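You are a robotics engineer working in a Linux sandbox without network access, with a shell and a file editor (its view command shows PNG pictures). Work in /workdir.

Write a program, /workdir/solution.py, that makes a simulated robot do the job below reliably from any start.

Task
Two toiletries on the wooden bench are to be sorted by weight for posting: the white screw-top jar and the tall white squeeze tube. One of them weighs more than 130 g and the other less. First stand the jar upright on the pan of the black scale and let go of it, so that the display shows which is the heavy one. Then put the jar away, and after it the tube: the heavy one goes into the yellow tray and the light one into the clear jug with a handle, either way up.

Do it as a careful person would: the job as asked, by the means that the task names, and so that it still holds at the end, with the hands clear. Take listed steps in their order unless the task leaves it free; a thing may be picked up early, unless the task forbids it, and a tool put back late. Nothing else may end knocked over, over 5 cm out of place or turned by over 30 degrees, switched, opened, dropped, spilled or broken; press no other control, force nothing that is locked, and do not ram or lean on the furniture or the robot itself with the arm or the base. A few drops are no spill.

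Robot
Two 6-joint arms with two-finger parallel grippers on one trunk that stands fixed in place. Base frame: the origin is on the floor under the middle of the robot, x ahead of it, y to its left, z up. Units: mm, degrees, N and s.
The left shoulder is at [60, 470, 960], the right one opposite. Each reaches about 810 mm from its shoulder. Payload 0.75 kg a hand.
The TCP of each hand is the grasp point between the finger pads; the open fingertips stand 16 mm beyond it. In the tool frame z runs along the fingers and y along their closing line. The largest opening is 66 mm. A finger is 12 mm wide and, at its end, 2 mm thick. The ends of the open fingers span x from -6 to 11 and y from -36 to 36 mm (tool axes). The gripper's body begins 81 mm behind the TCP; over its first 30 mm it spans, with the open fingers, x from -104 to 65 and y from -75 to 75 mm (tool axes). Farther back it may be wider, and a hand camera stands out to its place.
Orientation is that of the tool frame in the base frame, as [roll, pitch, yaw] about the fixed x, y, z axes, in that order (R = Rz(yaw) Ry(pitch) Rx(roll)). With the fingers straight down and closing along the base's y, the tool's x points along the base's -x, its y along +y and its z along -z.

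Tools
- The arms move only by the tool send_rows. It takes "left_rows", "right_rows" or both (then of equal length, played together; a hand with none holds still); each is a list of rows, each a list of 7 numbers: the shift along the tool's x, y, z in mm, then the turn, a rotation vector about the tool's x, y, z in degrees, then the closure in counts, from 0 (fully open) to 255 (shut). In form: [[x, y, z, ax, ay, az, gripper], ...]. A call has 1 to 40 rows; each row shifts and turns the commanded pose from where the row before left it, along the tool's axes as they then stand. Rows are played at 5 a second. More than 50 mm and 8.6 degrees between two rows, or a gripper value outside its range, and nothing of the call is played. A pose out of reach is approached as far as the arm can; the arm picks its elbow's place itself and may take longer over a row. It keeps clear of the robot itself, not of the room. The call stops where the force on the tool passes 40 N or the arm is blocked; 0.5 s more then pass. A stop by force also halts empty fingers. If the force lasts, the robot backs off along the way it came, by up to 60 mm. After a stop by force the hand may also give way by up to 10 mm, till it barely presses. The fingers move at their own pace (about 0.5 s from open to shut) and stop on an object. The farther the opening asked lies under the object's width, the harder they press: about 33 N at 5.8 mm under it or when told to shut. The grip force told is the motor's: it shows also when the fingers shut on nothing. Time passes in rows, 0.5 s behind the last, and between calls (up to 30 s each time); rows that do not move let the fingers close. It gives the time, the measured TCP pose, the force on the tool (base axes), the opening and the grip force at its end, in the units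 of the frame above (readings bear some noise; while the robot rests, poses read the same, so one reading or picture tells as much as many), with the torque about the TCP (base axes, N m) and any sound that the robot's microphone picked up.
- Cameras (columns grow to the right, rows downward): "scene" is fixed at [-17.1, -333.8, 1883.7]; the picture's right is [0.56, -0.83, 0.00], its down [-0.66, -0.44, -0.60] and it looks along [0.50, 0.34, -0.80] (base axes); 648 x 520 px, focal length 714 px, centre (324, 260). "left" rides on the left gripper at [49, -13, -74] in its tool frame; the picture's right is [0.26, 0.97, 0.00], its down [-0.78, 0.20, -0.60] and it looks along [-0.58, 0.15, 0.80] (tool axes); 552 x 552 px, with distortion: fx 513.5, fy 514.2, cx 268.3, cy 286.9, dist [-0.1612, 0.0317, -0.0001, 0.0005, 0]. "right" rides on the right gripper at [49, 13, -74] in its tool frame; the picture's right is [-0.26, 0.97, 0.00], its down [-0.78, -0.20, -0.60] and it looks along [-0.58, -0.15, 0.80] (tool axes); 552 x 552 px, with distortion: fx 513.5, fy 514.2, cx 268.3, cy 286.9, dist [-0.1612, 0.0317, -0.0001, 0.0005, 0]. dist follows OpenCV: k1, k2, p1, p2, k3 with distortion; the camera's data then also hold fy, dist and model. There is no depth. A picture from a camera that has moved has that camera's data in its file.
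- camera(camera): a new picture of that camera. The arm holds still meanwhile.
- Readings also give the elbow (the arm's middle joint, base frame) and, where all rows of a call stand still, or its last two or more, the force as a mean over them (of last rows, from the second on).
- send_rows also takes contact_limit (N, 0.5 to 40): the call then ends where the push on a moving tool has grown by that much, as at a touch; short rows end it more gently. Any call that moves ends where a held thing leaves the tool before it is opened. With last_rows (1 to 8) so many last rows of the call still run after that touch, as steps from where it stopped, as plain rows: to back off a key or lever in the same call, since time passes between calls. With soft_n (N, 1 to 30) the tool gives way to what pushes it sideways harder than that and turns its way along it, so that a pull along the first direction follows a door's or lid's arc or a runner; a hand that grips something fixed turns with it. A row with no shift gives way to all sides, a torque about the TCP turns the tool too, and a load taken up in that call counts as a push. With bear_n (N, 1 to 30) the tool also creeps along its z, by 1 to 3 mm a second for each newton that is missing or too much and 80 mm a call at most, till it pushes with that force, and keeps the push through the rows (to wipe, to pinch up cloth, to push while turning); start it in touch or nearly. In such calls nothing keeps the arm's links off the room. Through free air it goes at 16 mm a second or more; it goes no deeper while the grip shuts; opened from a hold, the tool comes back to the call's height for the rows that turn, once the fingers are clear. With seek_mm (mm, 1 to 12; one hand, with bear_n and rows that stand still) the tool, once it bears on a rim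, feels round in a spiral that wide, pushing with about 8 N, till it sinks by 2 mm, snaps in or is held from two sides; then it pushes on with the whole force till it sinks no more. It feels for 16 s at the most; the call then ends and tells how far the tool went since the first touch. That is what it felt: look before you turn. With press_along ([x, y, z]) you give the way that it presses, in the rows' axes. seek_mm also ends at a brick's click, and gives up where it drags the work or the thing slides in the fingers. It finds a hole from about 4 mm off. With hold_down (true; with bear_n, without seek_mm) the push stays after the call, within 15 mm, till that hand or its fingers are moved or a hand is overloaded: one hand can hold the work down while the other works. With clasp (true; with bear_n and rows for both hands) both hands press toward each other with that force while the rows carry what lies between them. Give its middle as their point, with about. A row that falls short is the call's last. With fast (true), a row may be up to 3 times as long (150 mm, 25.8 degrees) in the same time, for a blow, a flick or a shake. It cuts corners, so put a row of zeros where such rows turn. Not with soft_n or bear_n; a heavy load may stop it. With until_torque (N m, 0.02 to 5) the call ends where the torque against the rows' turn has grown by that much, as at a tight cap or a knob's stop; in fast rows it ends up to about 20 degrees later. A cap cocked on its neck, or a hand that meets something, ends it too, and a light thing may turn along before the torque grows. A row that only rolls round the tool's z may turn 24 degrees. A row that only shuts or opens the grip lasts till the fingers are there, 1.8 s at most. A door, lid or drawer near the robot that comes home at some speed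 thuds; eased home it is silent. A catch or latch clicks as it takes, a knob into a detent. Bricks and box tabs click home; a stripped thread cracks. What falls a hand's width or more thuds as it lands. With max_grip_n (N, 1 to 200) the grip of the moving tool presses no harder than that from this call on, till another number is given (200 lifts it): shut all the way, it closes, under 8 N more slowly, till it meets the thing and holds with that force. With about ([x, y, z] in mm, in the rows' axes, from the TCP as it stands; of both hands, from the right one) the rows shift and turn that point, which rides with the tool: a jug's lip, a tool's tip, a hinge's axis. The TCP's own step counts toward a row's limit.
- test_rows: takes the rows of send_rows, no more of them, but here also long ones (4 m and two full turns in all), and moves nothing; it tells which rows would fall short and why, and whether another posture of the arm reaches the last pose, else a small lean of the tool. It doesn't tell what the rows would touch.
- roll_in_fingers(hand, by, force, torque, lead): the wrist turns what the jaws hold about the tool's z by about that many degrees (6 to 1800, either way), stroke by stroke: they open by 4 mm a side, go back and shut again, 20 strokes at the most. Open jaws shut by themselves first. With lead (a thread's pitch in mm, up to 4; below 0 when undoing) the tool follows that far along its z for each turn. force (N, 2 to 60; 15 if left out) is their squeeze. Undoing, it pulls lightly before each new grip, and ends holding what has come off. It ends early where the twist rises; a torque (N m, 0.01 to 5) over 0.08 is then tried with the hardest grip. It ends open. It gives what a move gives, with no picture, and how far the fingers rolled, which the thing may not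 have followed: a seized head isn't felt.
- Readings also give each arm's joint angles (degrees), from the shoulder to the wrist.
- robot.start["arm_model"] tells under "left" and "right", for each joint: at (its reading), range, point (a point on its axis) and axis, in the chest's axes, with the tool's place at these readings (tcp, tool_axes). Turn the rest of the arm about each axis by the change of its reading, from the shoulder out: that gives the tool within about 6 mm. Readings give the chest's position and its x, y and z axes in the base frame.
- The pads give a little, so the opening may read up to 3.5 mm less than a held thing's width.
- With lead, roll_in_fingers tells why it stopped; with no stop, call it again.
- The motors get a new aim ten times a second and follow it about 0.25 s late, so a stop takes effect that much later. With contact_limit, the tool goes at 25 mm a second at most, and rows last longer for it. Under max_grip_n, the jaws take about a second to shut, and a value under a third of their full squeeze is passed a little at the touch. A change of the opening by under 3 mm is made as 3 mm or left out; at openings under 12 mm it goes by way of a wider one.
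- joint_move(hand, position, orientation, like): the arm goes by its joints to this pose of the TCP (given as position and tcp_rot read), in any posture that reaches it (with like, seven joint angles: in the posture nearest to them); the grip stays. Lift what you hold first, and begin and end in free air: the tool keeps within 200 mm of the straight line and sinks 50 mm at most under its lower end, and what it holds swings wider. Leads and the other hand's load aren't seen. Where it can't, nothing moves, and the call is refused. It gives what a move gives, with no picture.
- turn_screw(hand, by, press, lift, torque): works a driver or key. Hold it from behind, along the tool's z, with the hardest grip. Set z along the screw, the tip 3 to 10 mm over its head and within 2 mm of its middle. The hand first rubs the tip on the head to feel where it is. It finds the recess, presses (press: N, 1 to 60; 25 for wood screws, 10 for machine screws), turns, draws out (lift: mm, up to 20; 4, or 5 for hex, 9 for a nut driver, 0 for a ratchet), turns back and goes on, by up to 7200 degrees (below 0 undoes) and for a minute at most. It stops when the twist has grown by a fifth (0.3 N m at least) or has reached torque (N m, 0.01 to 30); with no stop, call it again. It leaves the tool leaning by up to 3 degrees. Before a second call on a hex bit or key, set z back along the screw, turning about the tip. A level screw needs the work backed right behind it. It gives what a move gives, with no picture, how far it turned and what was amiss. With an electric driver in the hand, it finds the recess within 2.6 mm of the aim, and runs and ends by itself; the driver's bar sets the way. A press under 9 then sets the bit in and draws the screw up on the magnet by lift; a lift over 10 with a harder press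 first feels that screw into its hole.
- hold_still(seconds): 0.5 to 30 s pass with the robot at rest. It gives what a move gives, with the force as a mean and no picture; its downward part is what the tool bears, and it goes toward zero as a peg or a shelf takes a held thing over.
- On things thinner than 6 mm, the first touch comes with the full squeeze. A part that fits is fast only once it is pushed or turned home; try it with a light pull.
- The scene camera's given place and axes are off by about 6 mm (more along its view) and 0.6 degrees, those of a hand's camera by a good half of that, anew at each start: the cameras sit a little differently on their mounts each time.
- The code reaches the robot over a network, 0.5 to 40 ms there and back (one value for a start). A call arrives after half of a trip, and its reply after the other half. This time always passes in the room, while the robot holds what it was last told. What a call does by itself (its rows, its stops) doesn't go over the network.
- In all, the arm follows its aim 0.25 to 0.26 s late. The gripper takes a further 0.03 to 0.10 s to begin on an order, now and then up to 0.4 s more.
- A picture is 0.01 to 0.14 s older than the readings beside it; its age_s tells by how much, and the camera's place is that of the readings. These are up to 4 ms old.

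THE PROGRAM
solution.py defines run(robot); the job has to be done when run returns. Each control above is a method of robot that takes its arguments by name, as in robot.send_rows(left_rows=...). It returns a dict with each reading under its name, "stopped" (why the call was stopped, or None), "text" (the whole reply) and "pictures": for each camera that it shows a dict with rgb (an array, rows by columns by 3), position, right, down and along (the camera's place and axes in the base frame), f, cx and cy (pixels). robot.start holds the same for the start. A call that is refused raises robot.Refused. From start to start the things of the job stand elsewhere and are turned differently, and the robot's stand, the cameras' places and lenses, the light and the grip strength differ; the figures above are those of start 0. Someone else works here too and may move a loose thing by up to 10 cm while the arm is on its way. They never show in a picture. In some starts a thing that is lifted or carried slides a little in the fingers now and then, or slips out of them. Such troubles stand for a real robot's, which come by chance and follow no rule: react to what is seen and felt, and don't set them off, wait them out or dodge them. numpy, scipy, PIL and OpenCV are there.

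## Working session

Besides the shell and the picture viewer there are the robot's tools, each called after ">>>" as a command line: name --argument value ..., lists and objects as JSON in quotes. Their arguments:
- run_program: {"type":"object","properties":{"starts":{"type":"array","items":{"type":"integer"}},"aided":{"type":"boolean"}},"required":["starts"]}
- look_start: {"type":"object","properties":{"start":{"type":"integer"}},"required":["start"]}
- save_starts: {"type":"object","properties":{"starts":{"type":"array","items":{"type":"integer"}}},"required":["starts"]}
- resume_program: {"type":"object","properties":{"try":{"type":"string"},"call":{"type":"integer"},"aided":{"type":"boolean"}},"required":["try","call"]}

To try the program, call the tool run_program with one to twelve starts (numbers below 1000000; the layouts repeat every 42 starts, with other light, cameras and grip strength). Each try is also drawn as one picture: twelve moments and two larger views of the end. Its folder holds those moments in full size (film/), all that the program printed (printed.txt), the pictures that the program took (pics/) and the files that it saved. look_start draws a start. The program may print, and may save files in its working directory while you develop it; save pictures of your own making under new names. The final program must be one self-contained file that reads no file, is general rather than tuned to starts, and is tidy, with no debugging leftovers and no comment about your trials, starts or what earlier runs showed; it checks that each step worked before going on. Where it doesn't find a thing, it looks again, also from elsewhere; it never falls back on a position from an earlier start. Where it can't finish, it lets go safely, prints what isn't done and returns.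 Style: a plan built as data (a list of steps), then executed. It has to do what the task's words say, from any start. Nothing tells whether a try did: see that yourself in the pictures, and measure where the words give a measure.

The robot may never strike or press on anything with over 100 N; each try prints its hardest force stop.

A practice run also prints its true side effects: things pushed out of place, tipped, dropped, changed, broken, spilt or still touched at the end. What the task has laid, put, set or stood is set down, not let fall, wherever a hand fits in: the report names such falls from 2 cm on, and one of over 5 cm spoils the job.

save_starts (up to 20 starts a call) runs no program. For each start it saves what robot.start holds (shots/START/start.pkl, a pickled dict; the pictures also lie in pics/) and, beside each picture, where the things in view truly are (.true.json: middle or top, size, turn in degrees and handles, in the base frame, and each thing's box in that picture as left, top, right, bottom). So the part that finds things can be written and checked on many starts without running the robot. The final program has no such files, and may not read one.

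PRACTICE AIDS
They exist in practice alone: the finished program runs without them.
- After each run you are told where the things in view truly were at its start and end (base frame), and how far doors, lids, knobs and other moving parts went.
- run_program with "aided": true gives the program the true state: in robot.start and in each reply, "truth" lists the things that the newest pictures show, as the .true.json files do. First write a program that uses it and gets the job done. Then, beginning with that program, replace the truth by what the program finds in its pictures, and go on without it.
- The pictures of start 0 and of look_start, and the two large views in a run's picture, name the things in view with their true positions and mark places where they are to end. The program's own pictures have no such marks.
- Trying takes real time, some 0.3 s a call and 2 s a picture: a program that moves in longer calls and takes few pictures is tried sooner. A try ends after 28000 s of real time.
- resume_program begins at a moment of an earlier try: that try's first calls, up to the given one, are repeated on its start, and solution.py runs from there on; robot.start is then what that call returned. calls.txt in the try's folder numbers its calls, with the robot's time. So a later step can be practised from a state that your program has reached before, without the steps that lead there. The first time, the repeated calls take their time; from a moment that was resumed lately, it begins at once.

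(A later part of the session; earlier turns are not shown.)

View /workdir/dev/m1.png

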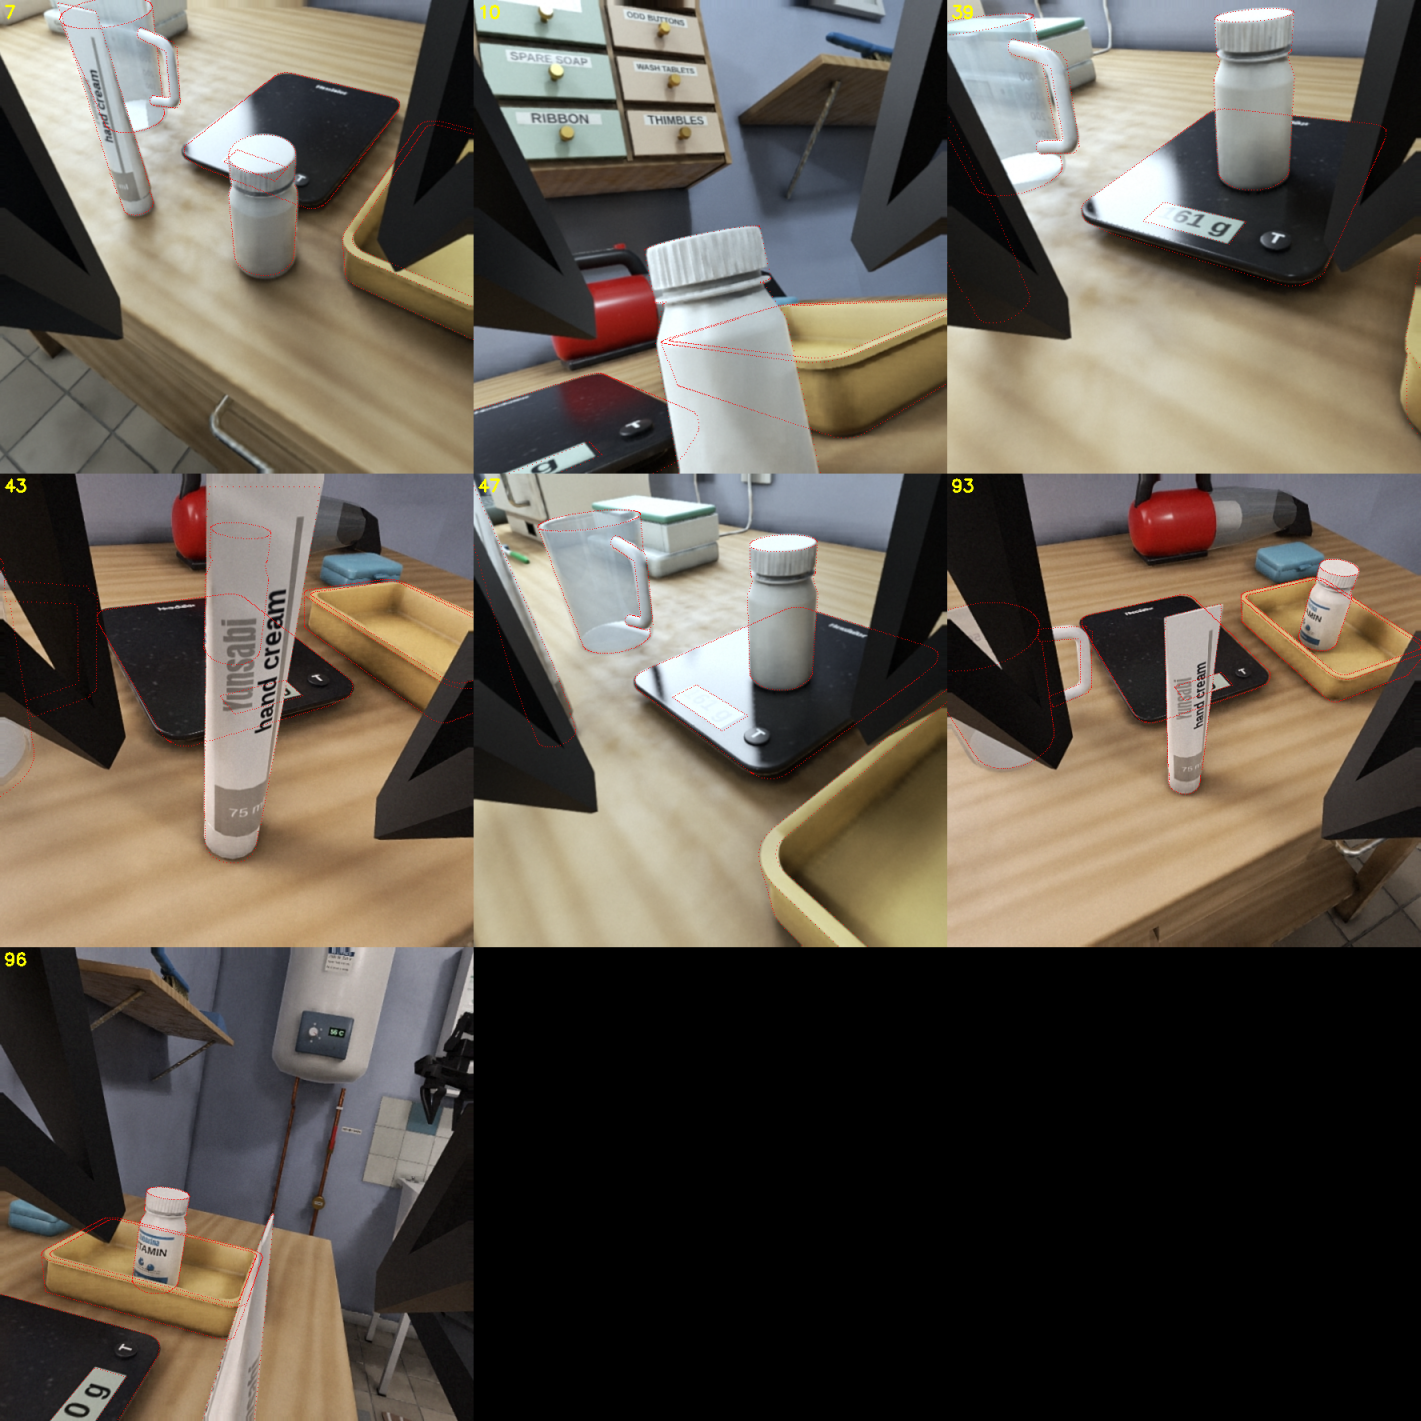

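```bash
cd /workdir; wc -l src/*; cat dev/build.sh; cat src/10_head.py src/20_shapes.py
```

```text
   95 src/10_head.py
  135 src/20_shapes.py
  219 src/30_view.py
  229 src/40_bench.py
  110 src/45_display.py
  228 src/50_arm.py
  212 src/60_plan.py
  444 src/70_job.py
 1672 total
#!/bin/bash
cd /workdir
if [ "$1" = final ]; then cat src/*.py > solution.py
else cat src/*.py dev/wrap.py > solution.py
 if [ -n "$1" ]; then python3 - "$1" <<'P'
import sys
s=open('/workdir/solution.py').read(); open('/workdir/solution.py','w').write(s.replace('#EXTRA',open(sys.argv[1]).read()))
P
 fi
fi
python3 -c "import ast;ast.parse(open('/workdir/solution.py').read())" && wc -l solution.py
"""Weigh the jar on the scale, then sort the jar and the tube into the tray and the jug.

Things are found by fitting their outlines to edges in the pictures. The scene camera
sets the frame in which they are kept; each hand camera tells how far its hand truly
is from its readings. Poses are 4 x 4 matrices, lengths mm and angles degrees.
"""
from dataclasses import dataclass, field
from functools import cached_property, lru_cache
from itertools import islice, product
from typing import Callable

import cv2
import numpy as np
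from scipy.ndimage import distance_transform_edt
from scipy.spatial.transform import Rotation

LIMIT_G = 130
BENCH_Z = 900.0
BENCH_AREA = ((280, -620), (840, 620))
SHOULDERS = {"left": np.array([60.0, 470, 960]), "right": np.array([60.0, -470, 960])}


class Setback(Exception):
    """Something did not go as planned; the step may be tried again."""


# ---------------------------------------------------------------- geometry

def rotation(vector):
    return cv2.Rodrigues(np.radians(np.asarray(vector, float)))[0]


def rotation_vector(matrix):
    return Rotation.from_matrix(matrix[:3, :3]).as_rotvec(degrees=True)


def pose(at=(0, 0, 0), turn=(0, 0, 0)):
    """Pose from a position and a rotation vector or matrix."""
    result = np.eye(4)
    result[:3, :3] = turn if np.ndim(turn) == 2 else rotation(turn)
    result[:3, 3] = at
    return result


def inverse(frame):
    return pose(-frame[:3, :3].T @ frame[:3, 3], frame[:3, :3].T)


def apply(frame, points):
    """Points moved by a pose, or by each pose of a stack."""
    offset = frame[..., :3, 3] if frame.ndim == 2 else frame[..., None, :3, 3]
    return np.asarray(points) @ np.swapaxes(frame[..., :3, :3], -1, -2) + offset


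def nudged(frame, shift=(0, 0, 0), turn=(0, 0, 0)):
    """The pose shifted, and turned about its own origin, in the outer frame's axes."""
    return pose(frame[:3, 3] + shift, rotation(turn) @ frame[:3, :3])


def raised(frame, height):
    return nudged(frame, (0, 0, height))


def distance(first, second):
    return float(np.linalg.norm(first[:3, 3] - second[:3, 3]))


def difference(first, second):
    """The shift and the turn that nudge the first pose onto the second."""
    return np.r_[second[:3, 3] - first[:3, 3], rotation_vector(second @ inverse(first))]


def between(first, second, step_mm, step_deg):
    """Evenly spaced poses after the first, up to and including the second."""
    shift, turn = np.split(difference(first, second), 2)
    count = int(max(np.linalg.norm(shift) / step_mm, np.linalg.norm(turn) / step_deg)) + 1
    return [nudged(first, shift * k / count, turn * k / count) for k in range(1, count + 1)]


def grid(low, high, step):
    axes = [np.arange(a, b + step / 2, step) for a, b in zip(low, high)]
    return np.stack(np.meshgrid(*axes), -1).reshape(-1, len(axes))


def walk(loop, step):
    """Evenly spaced points on a closed polygon, and its direction at each."""
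    legs = np.roll(loop, -1, 0) - loop
    lengths = np.linalg.norm(legs, axis=1)
    starts = np.r_[0, np.cumsum(lengths)]
    marks = np.arange(step / 2, starts[-1], step)
    leg = np.searchsorted(starts, marks, side="right") - 1
    directions = legs[leg] / lengths[leg, None]
    return loop[leg] + directions * (marks - starts[leg])[:, None], directions


# ---------------------------------------------------------------- shapes

def ring(z, half_x, half_y=None):
    angles = np.linspace(0, 2 * np.pi, 32, endpoint=False)
    return np.column_stack([half_x * np.cos(angles), (half_y or half_x) * np.sin(angles),
                            np.full(len(angles), z)])


def plate(z, length, width, corner=0, x=0):
    """A level rectangle with rounded corners."""
    return np.array([(x + sx * (length / 2 - corner) + corner * np.cos(angle),
                      sy * (width / 2 - corner) + corner * np.sin(angle), z)
                     for k, (sx, sy) in enumerate([(1, 1), (-1, 1), (-1, -1), (1, -1)])
                     for angle in np.linspace(k, k + 1, 5 if corner else 1) * np.pi / 2])


def rod(start, end, radius):
    axes = np.linalg.svd([np.subtract(end, start)])[2]
    loop = ring(0, radius)[::4, :2] @ axes[1:]
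    return [loop + start, loop + end]


@dataclass(eq=False)
class Shape:
    """Convex parts, each lofted through its loops, and lines that show from above."""
    parts: list
    lines: list = field(default_factory=list)
    hollow: bool = False
    grain: float = 4

    @cached_property
    def corners(self):
        return [np.vstack(part) for part in self.parts]

    @cached_property
    def middle(self):
        return (self.corners[0].min(0) + self.corners[0].max(0)) / 2

    @cached_property
    def skin(self):
        """Points all over the surface."""
        points = []
        for part in self.parts:
            bottom, top = (0.02 * loop + 0.98 * loop.mean(0) for loop in (part[0], part[-1]))
            loops = [bottom, *part] if self.hollow else [bottom, *part, top]
            for low, high in zip(loops, loops[1:]):
                count = int(np.linalg.norm(high - low, axis=1).max() / self.grain) + 2
                points += [walk(low + share * (high - low), self.grain)[0]
                           for share in np.linspace(0, 1, count)]
        return np.vstack(points + self.corners)

    @cached_property
    def distances(self):
        """Distances to the surface on a 3 mm grid, and the grid's corner."""
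        corner = self.skin.min(0) - 75
        is_air = np.ones(np.ceil((self.skin.max(0) + 75 - corner) / 3).astype(int), bool)
        is_air[tuple(np.round((self.skin - corner) / 3).astype(int).T)] = False
        return np.minimum(distance_transform_edt(is_air, 3), 70).astype(np.float32), corner

    def gaps(self, points):
        """Distance of each point from the surface, 70 mm at the most."""
        distances, corner = self.distances
        cells = ((points - (corner - 1.5)) / 3).astype(np.int32)
        return distances.take(np.ravel_multi_index(np.moveaxis(cells, -1, 0), distances.shape, "clip"))


@dataclass(eq=False)
class Kind:
    """A thing of the job, with its origin under its foot.

    `front` is the bonus for a pose that faces the robot, where the picture leaves it in doubt.
    """
    shape: Shape
    colour: str
    yaws: tuple
    search_step: float
    floor: float = 0
    floor_size: tuple = (0, 0)
    front: float = 0
    lying: np.ndarray = None
    upended: np.ndarray = None

    @cached_property
    def height(self):
        return self.shape.skin[:, 2].max()


JUG_HANDLE = [(46, 0, 110), (86.5, 0, 102.5), (78, 0, 39), (42, 0, 33)]
DISPLAY_X, PAN_X = -86, 18

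KINDS = {
    "scale": Kind(
        Shape([[plate(0, 199, 154, 15), plate(11, 215, 166, 15), plate(17.5, 215, 166, 15)]],
              [plate(17.5, 24.5, 60.5, x=DISPLAY_X)]),
        "black", tuple(range(0, 180, 10)), 8, floor=18, floor_size=(215, 166), front=0.045),
    "tray": Kind(
        Shape([[plate(0, 197, 133, 10), plate(38.5, 208.5, 149, 18)]],
              [plate(38.5, 208.5, 149, 18), plate(38.5, 193.5, 135, 11)], hollow=True),
        "yellow", tuple(range(0, 180, 10)), 8, floor=4, floor_size=(186, 126)),
    "jug": Kind(
        Shape([[ring(0, 38), ring(124.3, 48.3)],
               *(rod(a, b, 5.5) for a, b in zip(JUG_HANDLE, JUG_HANDLE[1:]))],
              [ring(124.3, 48.2)], hollow=True),
        "white", (0, 90, 180, 270), 5, floor=5, floor_size=(70, 70)),
    "jar": Kind(
        Shape([[ring(0, 22), ring(4, 25.2), ring(68.5, 25.2), ring(83, 19.7)],
               [ring(84.5, 22.6), ring(104.5, 22.6)]], [ring(104.5, 22.6)]),
        "white", (0,), 4, lying=pose((-50, 0, 25), (0, 90, 0))),
    "tube": Kind(
        Shape([[ring(21, 15.4), ring(55, 16.6, 14), ring(90, 17.8, 10.9), ring(140, 19.8, 5.8),
                ring(168, 20.8, 1.6), ring(179.5, 20, 0.8)], [ring(0, 14.6), ring(19.5, 14.6)]]),
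        "white", (0, 45, 90, 135), 4,
        lying=pose((-85, 0, 17), (0, 95, 0)) @ pose(turn=(0, 0, 90)),
        upended=pose((0, 0, 180), (180, 0, 0))),
}

FINGER = [np.array([(-1.6, 0, 16), (8.65, 0, 16), (8.15, 2.35, 16), (-3, 1, 16)]),
          np.array([(-21.1, 5.2, -40), (17, 0, -40), (20, 24.95, -40), (-8.2, 21, -40)])]
FINGER_ROOT = [FINGER[1], plate(-81, 50, 40) + (0, 22, 0)]
CAMERA_FACE = np.array([(60, 36, -52), (60, -36, -52), (26, -36, -78), (26, 36, -78)], float)
ARM_RADIUS = 45
PALM = Shape([[plate(-81, 169, 150, x=-19.5), plate(-125, 169, 150, x=-19.5)],
              [CAMERA_FACE, CAMERA_FACE + (14, 0, -20)],
              rod((0, 0, -125), (0, 0, -200), ARM_RADIUS)], grain=18)
FULL_OPENING = 66


@lru_cache(maxsize=None)
def fingers(opening, roots=True):
    """Both fingers in the tool frame, at an opening in mm."""
    parts = (FINGER, FINGER_ROOT) if roots else (FINGER,)
    return Shape([[(loop + (0, opening / 2, 0)) * (1, side, 1) for loop in part]
                  for side in (1, -1) for part in parts], grain=9)
```

```bash
cd /workdir; cat src/30_view.py src/40_bench.py
```

```text
# ---------------------------------------------------------------- pictures

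def camera_pose(picture):
    axes = np.column_stack([picture["right"], picture["down"], picture["along"]])
    return pose(picture["position"], Rotation.from_matrix(axes).as_matrix())


def sample(image, pixels):
    flat = pixels.reshape(-1, 2).astype(np.float32)
    block = np.resize(flat, (len(flat) // 1024 + 1, 1024, 2))
    values = cv2.remap(image, block, None, cv2.INTER_LINEAR).reshape(-1, *image.shape[2:])
    return values[:len(flat)].reshape(*pixels.shape[:-1], *image.shape[2:])


def doubled(normals):
    """Directions at twice their angle, so that opposite ones count alike."""
    x, y = normals[..., 0], normals[..., 1]
    return np.stack([x * x - y * y, 2 * x * y], -1)


def within(polygon, pixels, margin):
    legs = np.roll(polygon, -1, 0) - polygon
    normals = legs[:, ::-1] * (1, -1) / (np.linalg.norm(legs, axis=1)[:, None] + 1e-9)
    return (pixels @ normals.T - (polygon * normals).sum(1) < -margin).all(1)


def soft_step(values, width):
    return (0.5 + 0.5 * np.tanh(values / width)).astype(np.float32)


class View:
    """A picture freed of distortion, with its edges and its camera's pose.

    Methods that take `seen` want the shape's pose in the camera's frame.
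    """

    def __init__(self, picture):
        rgb = picture["rgb"]
        self.camera = camera_pose(picture)
        self.focal = picture["f"]
        self.centre = np.array([picture["cx"], picture["cy"]], float)
        valid = np.ones(rgb.shape[:2], np.uint8)
        if "dist" in picture:
            lens = np.array([[self.focal, 0, picture["cx"]], [0, picture["fy"], picture["cy"]],
                             [0, 0, 1]])
            self.centre += 20
            ideal = np.array([[self.focal, 0, self.centre[0]], [0, self.focal, self.centre[1]],
                              [0, 0, 1]])
            maps = cv2.initUndistortRectifyMap(lens, np.array(picture["dist"], float), None, ideal,
                                               (rgb.shape[1] + 40, rgb.shape[0] + 40), cv2.CV_32FC1)
            valid = cv2.remap(valid, *maps, cv2.INTER_NEAREST)
            rgb = cv2.remap(rgb, *maps, cv2.INTER_LINEAR, borderMode=cv2.BORDER_REPLICATE)
        self.rgb = rgb.astype(np.float32)
        self.valid = cv2.erode(valid, np.ones((5, 5), np.uint8), borderValue=0)
        self.free = self.valid.copy()
        self.changed = None
        red, green, blue = cv2.split(self.rgb / 160)
        self.tones = cv2.merge([(red + green + blue) / 3, 2 * (red - green), 2 * (green - blue)])
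        self.tensor = cv2.GaussianBlur(self.gradients(0.8), (0, 0), 0.7)
        # A broad slope of brightness, such as glare, is no edge.
        glare = cv2.erode(self.tensor[..., 2], np.ones((11, 11), np.uint8))[..., None]
        self.edges = self.tensor[..., :2] / (self.tensor[..., 2:] + 3 * glare + 0.025 ** 2)

    def gradients(self, blur):
        """Structure tensor: the doubled direction of the gradient, then its energy."""
        tones = cv2.GaussianBlur(self.tones, (0, 0), blur)
        gx, gy = (cv2.Sobel(tones, cv2.CV_32F, *order, scale=1 / 8) for order in ((1, 0), (0, 1)))
        return np.dstack([(gx * gx - gy * gy).sum(2), 2 * (gx * gy).sum(2),
                          (gx * gx + gy * gy).sum(2)])

    def soft_edges(self, blur):
        tensor = self.gradients(blur) * blur ** 2
        return tensor[..., :2] / (tensor[..., 2:] + 0.05 ** 2) * self.free[..., None]

    @cached_property
    def logs(self):
        return np.log(cv2.GaussianBlur(self.rgb, (0, 0), 1) + 4)

    def compare_with(self, earlier):
        """Note how much each pixel differs from an earlier picture of the same fixed camera."""
        change = cv2.blur(self.logs - earlier.logs, (3, 3))
        self.changed = soft_step(np.abs(change - np.median(change, (0, 1))).max(2) - 0.09, 0.03)

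    @cached_property
    def colours(self):
        """How much each pixel looks white, yellow or black beside the bench's wood."""
        warmth, light = self.logs[..., 0] - self.logs[..., 2], self.logs.mean(2)
        spots = grid(*BENCH_AREA, 15)
        pixels = self.project(apply(inverse(self.camera), np.c_[spots, np.full(len(spots), BENCH_Z)]))
        pixels = pixels[sample(self.free, pixels) > 0]
        warmths, lights = (sample(image, pixels) if len(pixels) else image for image in (warmth, light))
        wood = max(np.percentile(warmths, 62), 0.2)
        warmth, light = warmth / wood, light - np.median(lights[warmths >= np.median(warmths)])
        return {"white": soft_step(0.85 - warmth, 0.15) * soft_step(light + 0.6, 0.15),
                "yellow": soft_step(warmth - 0.9, 0.2) * soft_step(light + 0.7, 0.15),
                "black": soft_step(0.75 - warmth, 0.2) * (0.6 + 0.4 * soft_step(-light, 0.3))}

    def project(self, points):
        return self.focal * points[..., :2] / np.maximum(points[..., 2:], 1) + self.centre

    def hulls(self, shape, seen):
        """Each part's silhouette, as points of the shape and as pixels."""
        found = []
        for corners in shape.corners:
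            points = apply(seen, corners)
            ahead = points[:, 2] > 12
            if ahead.sum() > 3:
                pixels = self.project(points[ahead]).astype(np.float32)
                order = cv2.convexHull(pixels, returnPoints=False).ravel()
                found.append((corners[ahead][order], pixels[order]))
        return found

    def cover(self, mask, shape, frame, margin):
        """Blank out in the mask what the shape hides, and some pixels around it."""
        for _, polygon in self.hulls(shape, inverse(self.camera) @ frame):
            polygon = np.round(polygon).astype(np.int32)
            cv2.fillConvexPoly(mask, polygon, 0)
            cv2.polylines(mask, [polygon], True, 0, 2 * margin + 1)

    def outline(self, shape, seen, step=4):
        """Points of the shape on its visible edges, their pixels and the normals there."""
        hulls = self.hulls(shape, seen)
        pieces = [np.zeros((0, 6))]
        lines = [line for line in shape.lines if inverse(seen)[2, 3] > line[0, 2]]
        for index, loop in enumerate([hull[0] for hull in hulls] + lines):
            points, directions = walk(loop, step)
            pixels = self.project(apply(seen, points))
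            is_line = index >= len(hulls)
            inside = np.zeros(len(points), bool)
            for other, (_, polygon) in enumerate(hulls):
                if other != index and (is_line or other or not shape.hollow):
                    inside |= within(polygon, pixels, 1.5 if is_line else -1)
            pieces.append(np.c_[points, directions][inside == is_line])
        points, directions = np.hsplit(np.vstack(pieces), 2)
        pixels = self.project(apply(seen, points))
        along = self.project(apply(seen, points + 0.5 * directions)) - pixels
        normals = along[:, ::-1] * (1, -1) / (np.linalg.norm(along, axis=1)[:, None] + 1e-9)
        return points, pixels, normals

    def nearest_edges(self, pixels, normals, reach):
        """Distance along each normal to the likeliest edge, and that edge's strength."""
        offsets = np.arange(-reach - 1, reach + 2)
        tensor = sample(self.tensor, pixels[:, None] + offsets[:, None] * normals[:, None])
        across = 2 * (tensor[..., :2] * doubled(normals)[:, None]).sum(2) - tensor[..., 2]
        slope = np.sqrt(np.maximum(across, 0))
        before, here, after = slope[:, :-2], slope[:, 1:-1], slope[:, 2:]
        strength = here / (here + 0.04) * ((here >= before) & (here > after))
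        best = (strength * np.exp(-(offsets[1:-1] / reach) ** 2)).argmax(1)
        at = np.arange(len(best)), best
        bend = np.minimum(before[at] - 2 * here[at] + after[at], -1e-9)
        fine = np.clip(0.5 * (before[at] - after[at]) / bend, -0.5, 0.5)
        return offsets[best + 1] + fine, strength[at]

    def support(self, shape, seen, free):
        """How well edges bear out the visible outline (0 to 1), and the share that is visible."""
        _, pixels, normals = self.outline(shape, seen)
        visible = sample(free, pixels) > 0
        if visible.sum() < 5:
            return 0.0, 0.0
        pixels, normals = pixels[visible], normals[visible]
        agreement = (sample(self.edges, pixels) * doubled(normals)).sum(1)
        # Short ends count nearly as much as long sides.
        weights = 1 / (3 + (normals @ normals.T > 0.9).sum(1))
        return float(np.average(agreement, weights=weights)), float(visible.mean())


@dataclass
class Term:
    """A shape in a view; `seen` gives its pose in the camera's frame for some parameters."""
    view: View
    shape: Shape
    seen: Callable
    free: np.ndarray
    reach: float = 1.0

    def evidence(self, values):
        support, visible = self.view.support(self.shape, self.seen(values), self.free)
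        return (support - 0.2) * visible ** 0.5

    def gaps(self, values, reach):
        """Per outline point: how it moves with each parameter, its edge's distance and weight."""
        points, pixels, normals = self.view.outline(self.shape, self.seen(values))
        visible = sample(self.free, pixels) > 0
        points, pixels, normals = points[visible], pixels[visible], normals[visible]
        if len(points) < 4:
            return np.zeros((0, len(values))), np.zeros(0), np.zeros(0)
        reach = max(2, round(reach * self.reach))
        slopes = [((self.view.project(apply(self.seen(values + step), points)) - pixels)
                   * normals).sum(1) / 0.05 for step in 0.05 * np.eye(len(values))]
        gaps, strengths = self.view.nearest_edges(pixels, normals, reach)
        return np.column_stack(slopes) / reach, gaps / reach, (strengths / 0.6) ** 2


def fit(terms, spreads, reaches, start=None):
    """Parameters that lay the outlines on edges, held near zero by their expected spreads."""
    prior = np.asarray(spreads, float) ** -2
    values = np.zeros(len(prior)) if start is None else np.array(start, float)
    for reach in reaches:
        slopes, gaps, strengths = map(np.concatenate, zip(*(term.gaps(values, reach) for term in terms)))
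        change = np.zeros(len(values))
        for _ in range(4):
            weights = strengths / (1 + ((gaps - slopes @ change) / 0.3) ** 2)
            change = np.linalg.solve(slopes.T @ (weights[:, None] * slopes) + np.diag(prior),
                                     slopes.T @ (weights * gaps) - prior * values)
        values = values + change
    return values


def peaks(places, scores, apart, count):
    """Indices of the best scores whose places lie some way from each other."""
    chosen = []
    for index in np.argsort(-scores)[:3000]:
        if all(np.linalg.norm(places[index] - places[other]) > apart for other in chosen):
            chosen.append(index)
            if len(chosen) == count:
                break
    return chosen


# ---------------------------------------------------------------- finding things

FOUND = 0.47


def is_upright(frame):
    return frame[2, 2] > 0.97


def rosette(*radii):
    """The middle and eight spots on a circle of each radius."""
    return np.vstack([np.zeros((1, 3))] + [ring(0, radius)[::4] for radius in radii])


@dataclass
class Sighting:
    frame: np.ndarray
    support: float
    visible: float
    likeness: float

    @property
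    def score(self):
        return self.support * self.visible ** 0.25 * min(1.0, 0.3 + self.likeness)


def best_of(sightings):
    return max(sightings, key=lambda s: s.score, default=Sighting(None, 0, 0, 0))


class Bench:
    """Where the things of the job were last seen; a thing in a hand is left out."""

    def __init__(self):
        self.frames = {}
        self.first_frames = {}

    def middle(self, name):
        return apply(self.frames[name], KINDS[name].shape.middle)

    def over(self, holder, spots):
        """Which of these spots (x, y) lie over the floor of the scale, the tray or the jug."""
        frame = self.frames[holder]
        local = (spots - frame[:2, 3]) @ frame[:2, :2]
        return (np.abs(local) < np.array(KINDS[holder].floor_size) / 2).all(-1)

    def holds(self, holder, name):
        """Whether the thing stands on the scale's pan, or is in the tray or the jug."""
        if holder == "scale":
            on_pan = apply(inverse(self.frames[holder]), self.frames[name][:3, 3])[:2] - (PAN_X, 0)
            return is_upright(self.frames[name]) and np.abs(on_pan).max() < 52
        return bool(self.over(holder, self.middle(name)[:2]))

    def ground(self, name, spots):
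        """Height of what the thing would rest on at these spots."""
        heights = np.full(len(spots), BENCH_Z)
        if KINDS[name].lying is not None:
            for holder in self.frames:
                heights[self.over(holder, spots)] = BENCH_Z + KINDS[holder].floor
        return heights

    def gaps(self, points, without=None):
        """Distance of each point from the nearest thing."""
        gaps = np.full(points.shape[:-1], 70.0)
        for name, frame in self.frames.items():
            if name != without:
                gaps = np.minimum(gaps, KINDS[name].shape.gaps(apply(inverse(frame), points)))
        return gaps

    def unhidden(self, view, name, frame):
        """The view's free pixels, less those where other things stand in front of this one."""
        free = view.free.copy()
        eye, middle = view.camera[:2, 3], apply(frame, KINDS[name].shape.middle)[:2]
        for other, other_frame in self.frames.items():
            if other == name or KINDS[other].height < 50 or self.over(other, middle):
                continue
            nearer = np.linalg.norm(self.middle(other)[:2] - eye) < np.linalg.norm(middle - eye)
            if nearer or KINDS[name].height < 50:
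                view.cover(free, KINDS[other].shape, other_frame, 1)
        return free

    def likeness(self, view, name):
        """How much each pixel looks like the thing; what has not changed elsewhere does not."""
        colour = view.colours[KINDS[name].colour]
        if view.changed is None or name not in self.first_frames:
            return colour
        unchanged = 1 - view.changed
        view.cover(unchanged, KINDS[name].shape, self.first_frames[name], 2)
        return colour * (1 - unchanged)

    def judge(self, view, name, frame):
        kind, free = KINDS[name], self.unhidden(view, name, frame)
        seen = inverse(view.camera) @ frame
        support, visible = view.support(kind.shape, seen, free)
        inner = view.project(apply(seen, 0.75 * kind.shape.skin[::17] + 0.25 * kind.shape.middle))
        inner = inner[sample(free, inner) > 0]
        likeness = sample(self.likeness(view, name), inner).mean() if len(inner) else 0
        return Sighting(frame, support, visible, float(likeness))

    def refine(self, view, name, frame):
        """Move a guessed pose until the outline lies on the picture's edges."""
        shape, to_camera = KINDS[name].shape, inverse(view.camera)
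        middle = apply(frame, shape.middle)
        zoom = max(1, round(view.focal / np.linalg.norm(middle - view.camera[:3, 3])))
        lean = 0.01 if frame[2, 2] > 0.9999 else 3

        def moved(x):
            return pose(middle + (x[0], x[1], 0), x[2:]) @ pose(-middle) @ frame

        term = Term(view, shape, lambda x: to_camera @ moved(x), self.unhidden(view, name, frame))
        change = fit([term], (10, 10, lean, lean, 15), (5 * zoom, 4 * zoom, 3 * zoom, 2, 2))
        return self.judge(view, name, moved(change * (1, 1, lean > 1, lean > 1, 1)))

    def best_turned(self, view, name, frame):
        """The pose turned about the vertical to where it fits the picture best."""
        kind, free, to_camera = KINDS[name], self.unhidden(view, name, frame), inverse(view.camera)
        turned = [nudged(frame, turn=(0, 0, yaw)) for yaw in range(0, 360, 10)]
        return max(turned, key=lambda f: view.support(kind.shape, to_camera @ f, free)[0] + kind.front * f[0, 0])

    def sweep(self, view, name, area, rests):
        """The likeliest poses of a thing anywhere in the area, in any of these resting poses."""
        kind, to_camera = KINDS[name], inverse(view.camera)
        spots = grid(*area, kind.search_step)
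        spots = np.c_[spots, self.ground(name, spots)]
        middles = apply(to_camera, spots + (0, 0, apply(rests[0], kind.shape.middle)[2]))
        colour = self.likeness(view, name) * view.free
        keep = sample(cv2.blur(colour, (15, 15)), view.project(middles)) > 0.2
        if not keep.any():
            return []
        spots = spots[keep]
        step_px = kind.search_step * view.focal / np.median(middles[keep, 2])
        edges = view.soft_edges(np.clip(0.6 * step_px, 1.2, 8))
        scores = np.zeros((len(spots), len(rests)))
        tiles = np.unique(spots[:, :2] // 120, axis=0, return_inverse=True)[1].ravel()
        for tile, (k, rest) in product(range(tiles.max() + 1), enumerate(rests)):
            members = spots[tiles == tile]
            seen = to_camera @ pose(members.mean(0)) @ rest
            points, _, normals = view.outline(kind.shape, seen, 2 * kind.search_step)
            if len(points):
                shifts = ((members - members.mean(0)) @ to_camera[:3, :3].T)[:, None]
                inner = 0.6 * points[::4] + 0.4 * kind.shape.middle
                likeness = sample(colour, view.project(apply(seen, inner) + shifts)).mean(1)
                rim = sample(edges, view.project(apply(seen, points) + shifts))
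                support = (rim * doubled(normals)).sum(2).mean(1)
                scores[tiles == tile, k] = support * np.minimum(1, 0.3 + likeness)
        return [pose(spots[i]) @ rests[scores[i].argmax()]
                for i in peaks(spots, scores.max(1), 16, 8)]

    def leaning_in_jug(self, view, name):
        """The likeliest poses of the tube leaning in the jug, either way up."""
        kind, guesses = KINDS[name], []
        floor = self.frames["jug"][:3, 3] + (0, 0, KINDS["jug"].floor)
        for foot, top, yaw, end in product(rosette(20), rosette(30), kind.yaws,
                                           (np.eye(4), kind.upended)):
            lean = np.degrees(np.cross((0, 0, 1), top - foot) / 125) + (0.9, 0, 0)
            guesses.append(pose(floor + foot, lean) @ pose(turn=(0, 0, yaw)) @ end)
        to_camera = inverse(view.camera)
        guesses.sort(key=lambda f: -view.support(kind.shape, to_camera @ f, view.free)[0])
        return guesses[:6]

    def collides(self, name, frame):
        points = apply(frame, KINDS[name].shape.skin[::7])
        points = points[points[:, 2] > points[:, 2].min() + 10]
        return np.mean(self.gaps(points, without=name) < 3) > 0.06

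    def search(self, view, name):
        """The best sighting anywhere on the bench: standing, or else fallen over."""
        kind = KINDS[name]

        def refined(guesses):
            sightings = sorted((self.refine(view, name, guess) for guess in guesses),
                               key=lambda s: -s.score)
            return [s for s in sightings[:5] if not self.collides(name, s.frame)]

        standing = [pose(turn=(0, 0, yaw)) for yaw in kind.yaws]
        best = best_of(self.refine(view, name, self.best_turned(view, name, s.frame))
                       for s in refined(self.sweep(view, name, BENCH_AREA, standing))[:3])
        if best.score < 0.7 and kind.lying is not None and name in self.first_frames:
            lying = [pose(turn=(0, 0, yaw)) @ kind.lying for yaw in range(0, 360, 12)]
            best = best_of([best, *refined(self.sweep(view, name, BENCH_AREA, lying))])
            if kind.upended is not None and "jug" in self.frames:
                best = best_of([best, *refined(self.leaning_in_jug(view, name))])
        nearby = [] if best.frame is None else [nudged(best.frame, shift) for shift in rosette(6)]
        return best_of([best, *refined(nearby)])

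    def calibrate(self, view):
        """Set the camera's pose right along with the things' places, from their known sizes."""
        names = list(self.frames)

        def camera(x):
            return nudged(view.camera, x[:3], x[3:6])

        def placed(name, x):
            ahead, aside, yaw = x[6:].reshape(-1, 3)[names.index(name)]
            return nudged(self.frames[name], (ahead, aside, 0), (0, 0, yaw))

        def term(name):
            return Term(view, KINDS[name].shape, lambda x: inverse(camera(x)) @ placed(name, x),
                        self.unhidden(view, name, self.frames[name]))

        spreads = np.r_[6, 6, 6, 0.6, 0.6, 0.6, np.tile((25, 25, 10), len(names))]
        x = fit([term(name) for name in names], spreads, (4, 3, 3, 2, 2, 2))
        view.camera, self.frames = camera(x), {name: placed(name, x) for name in names}

    def update(self, view, name):
        """Look for a thing; tell whether it is "still", "moved", "hidden" or "lost"."""
        old = self.frames.get(name)
        as_was = stay = best = best_of([])
        if old is not None:
            as_was = self.judge(view, name, old)
            if as_was.visible < 0.25:
                return "hidden"
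            stay = best = self.refine(view, name, old)
        if stay.support < 0.55 or stay.likeness < 0.4:
            found = self.search(view, name)
            if found.score > max(FOUND, stay.score + 0.1):
                best = found
        if best.support + 0.2 * best.likeness < 0.47 or best.likeness < 0.3:
            return "lost"
        if old is not None:
            shift = np.linalg.norm(apply(best.frame, KINDS[name].shape.middle) - self.middle(name))
            self.trace = getattr(self, "trace", []) + [(name, round(shift), round(as_was.visible, 2), round(as_was.support, 2), round(best.support, 2), best is stay)] * int(shift > 4)
            # The less there is to be seen, the more clearly a small move has to show.
            if shift < 5 or (shift < 20 and best.support - as_was.support < 0.8 - 0.7 * as_was.visible):
                return "still"
        self.frames[name] = best.frame
        return "moved"
```

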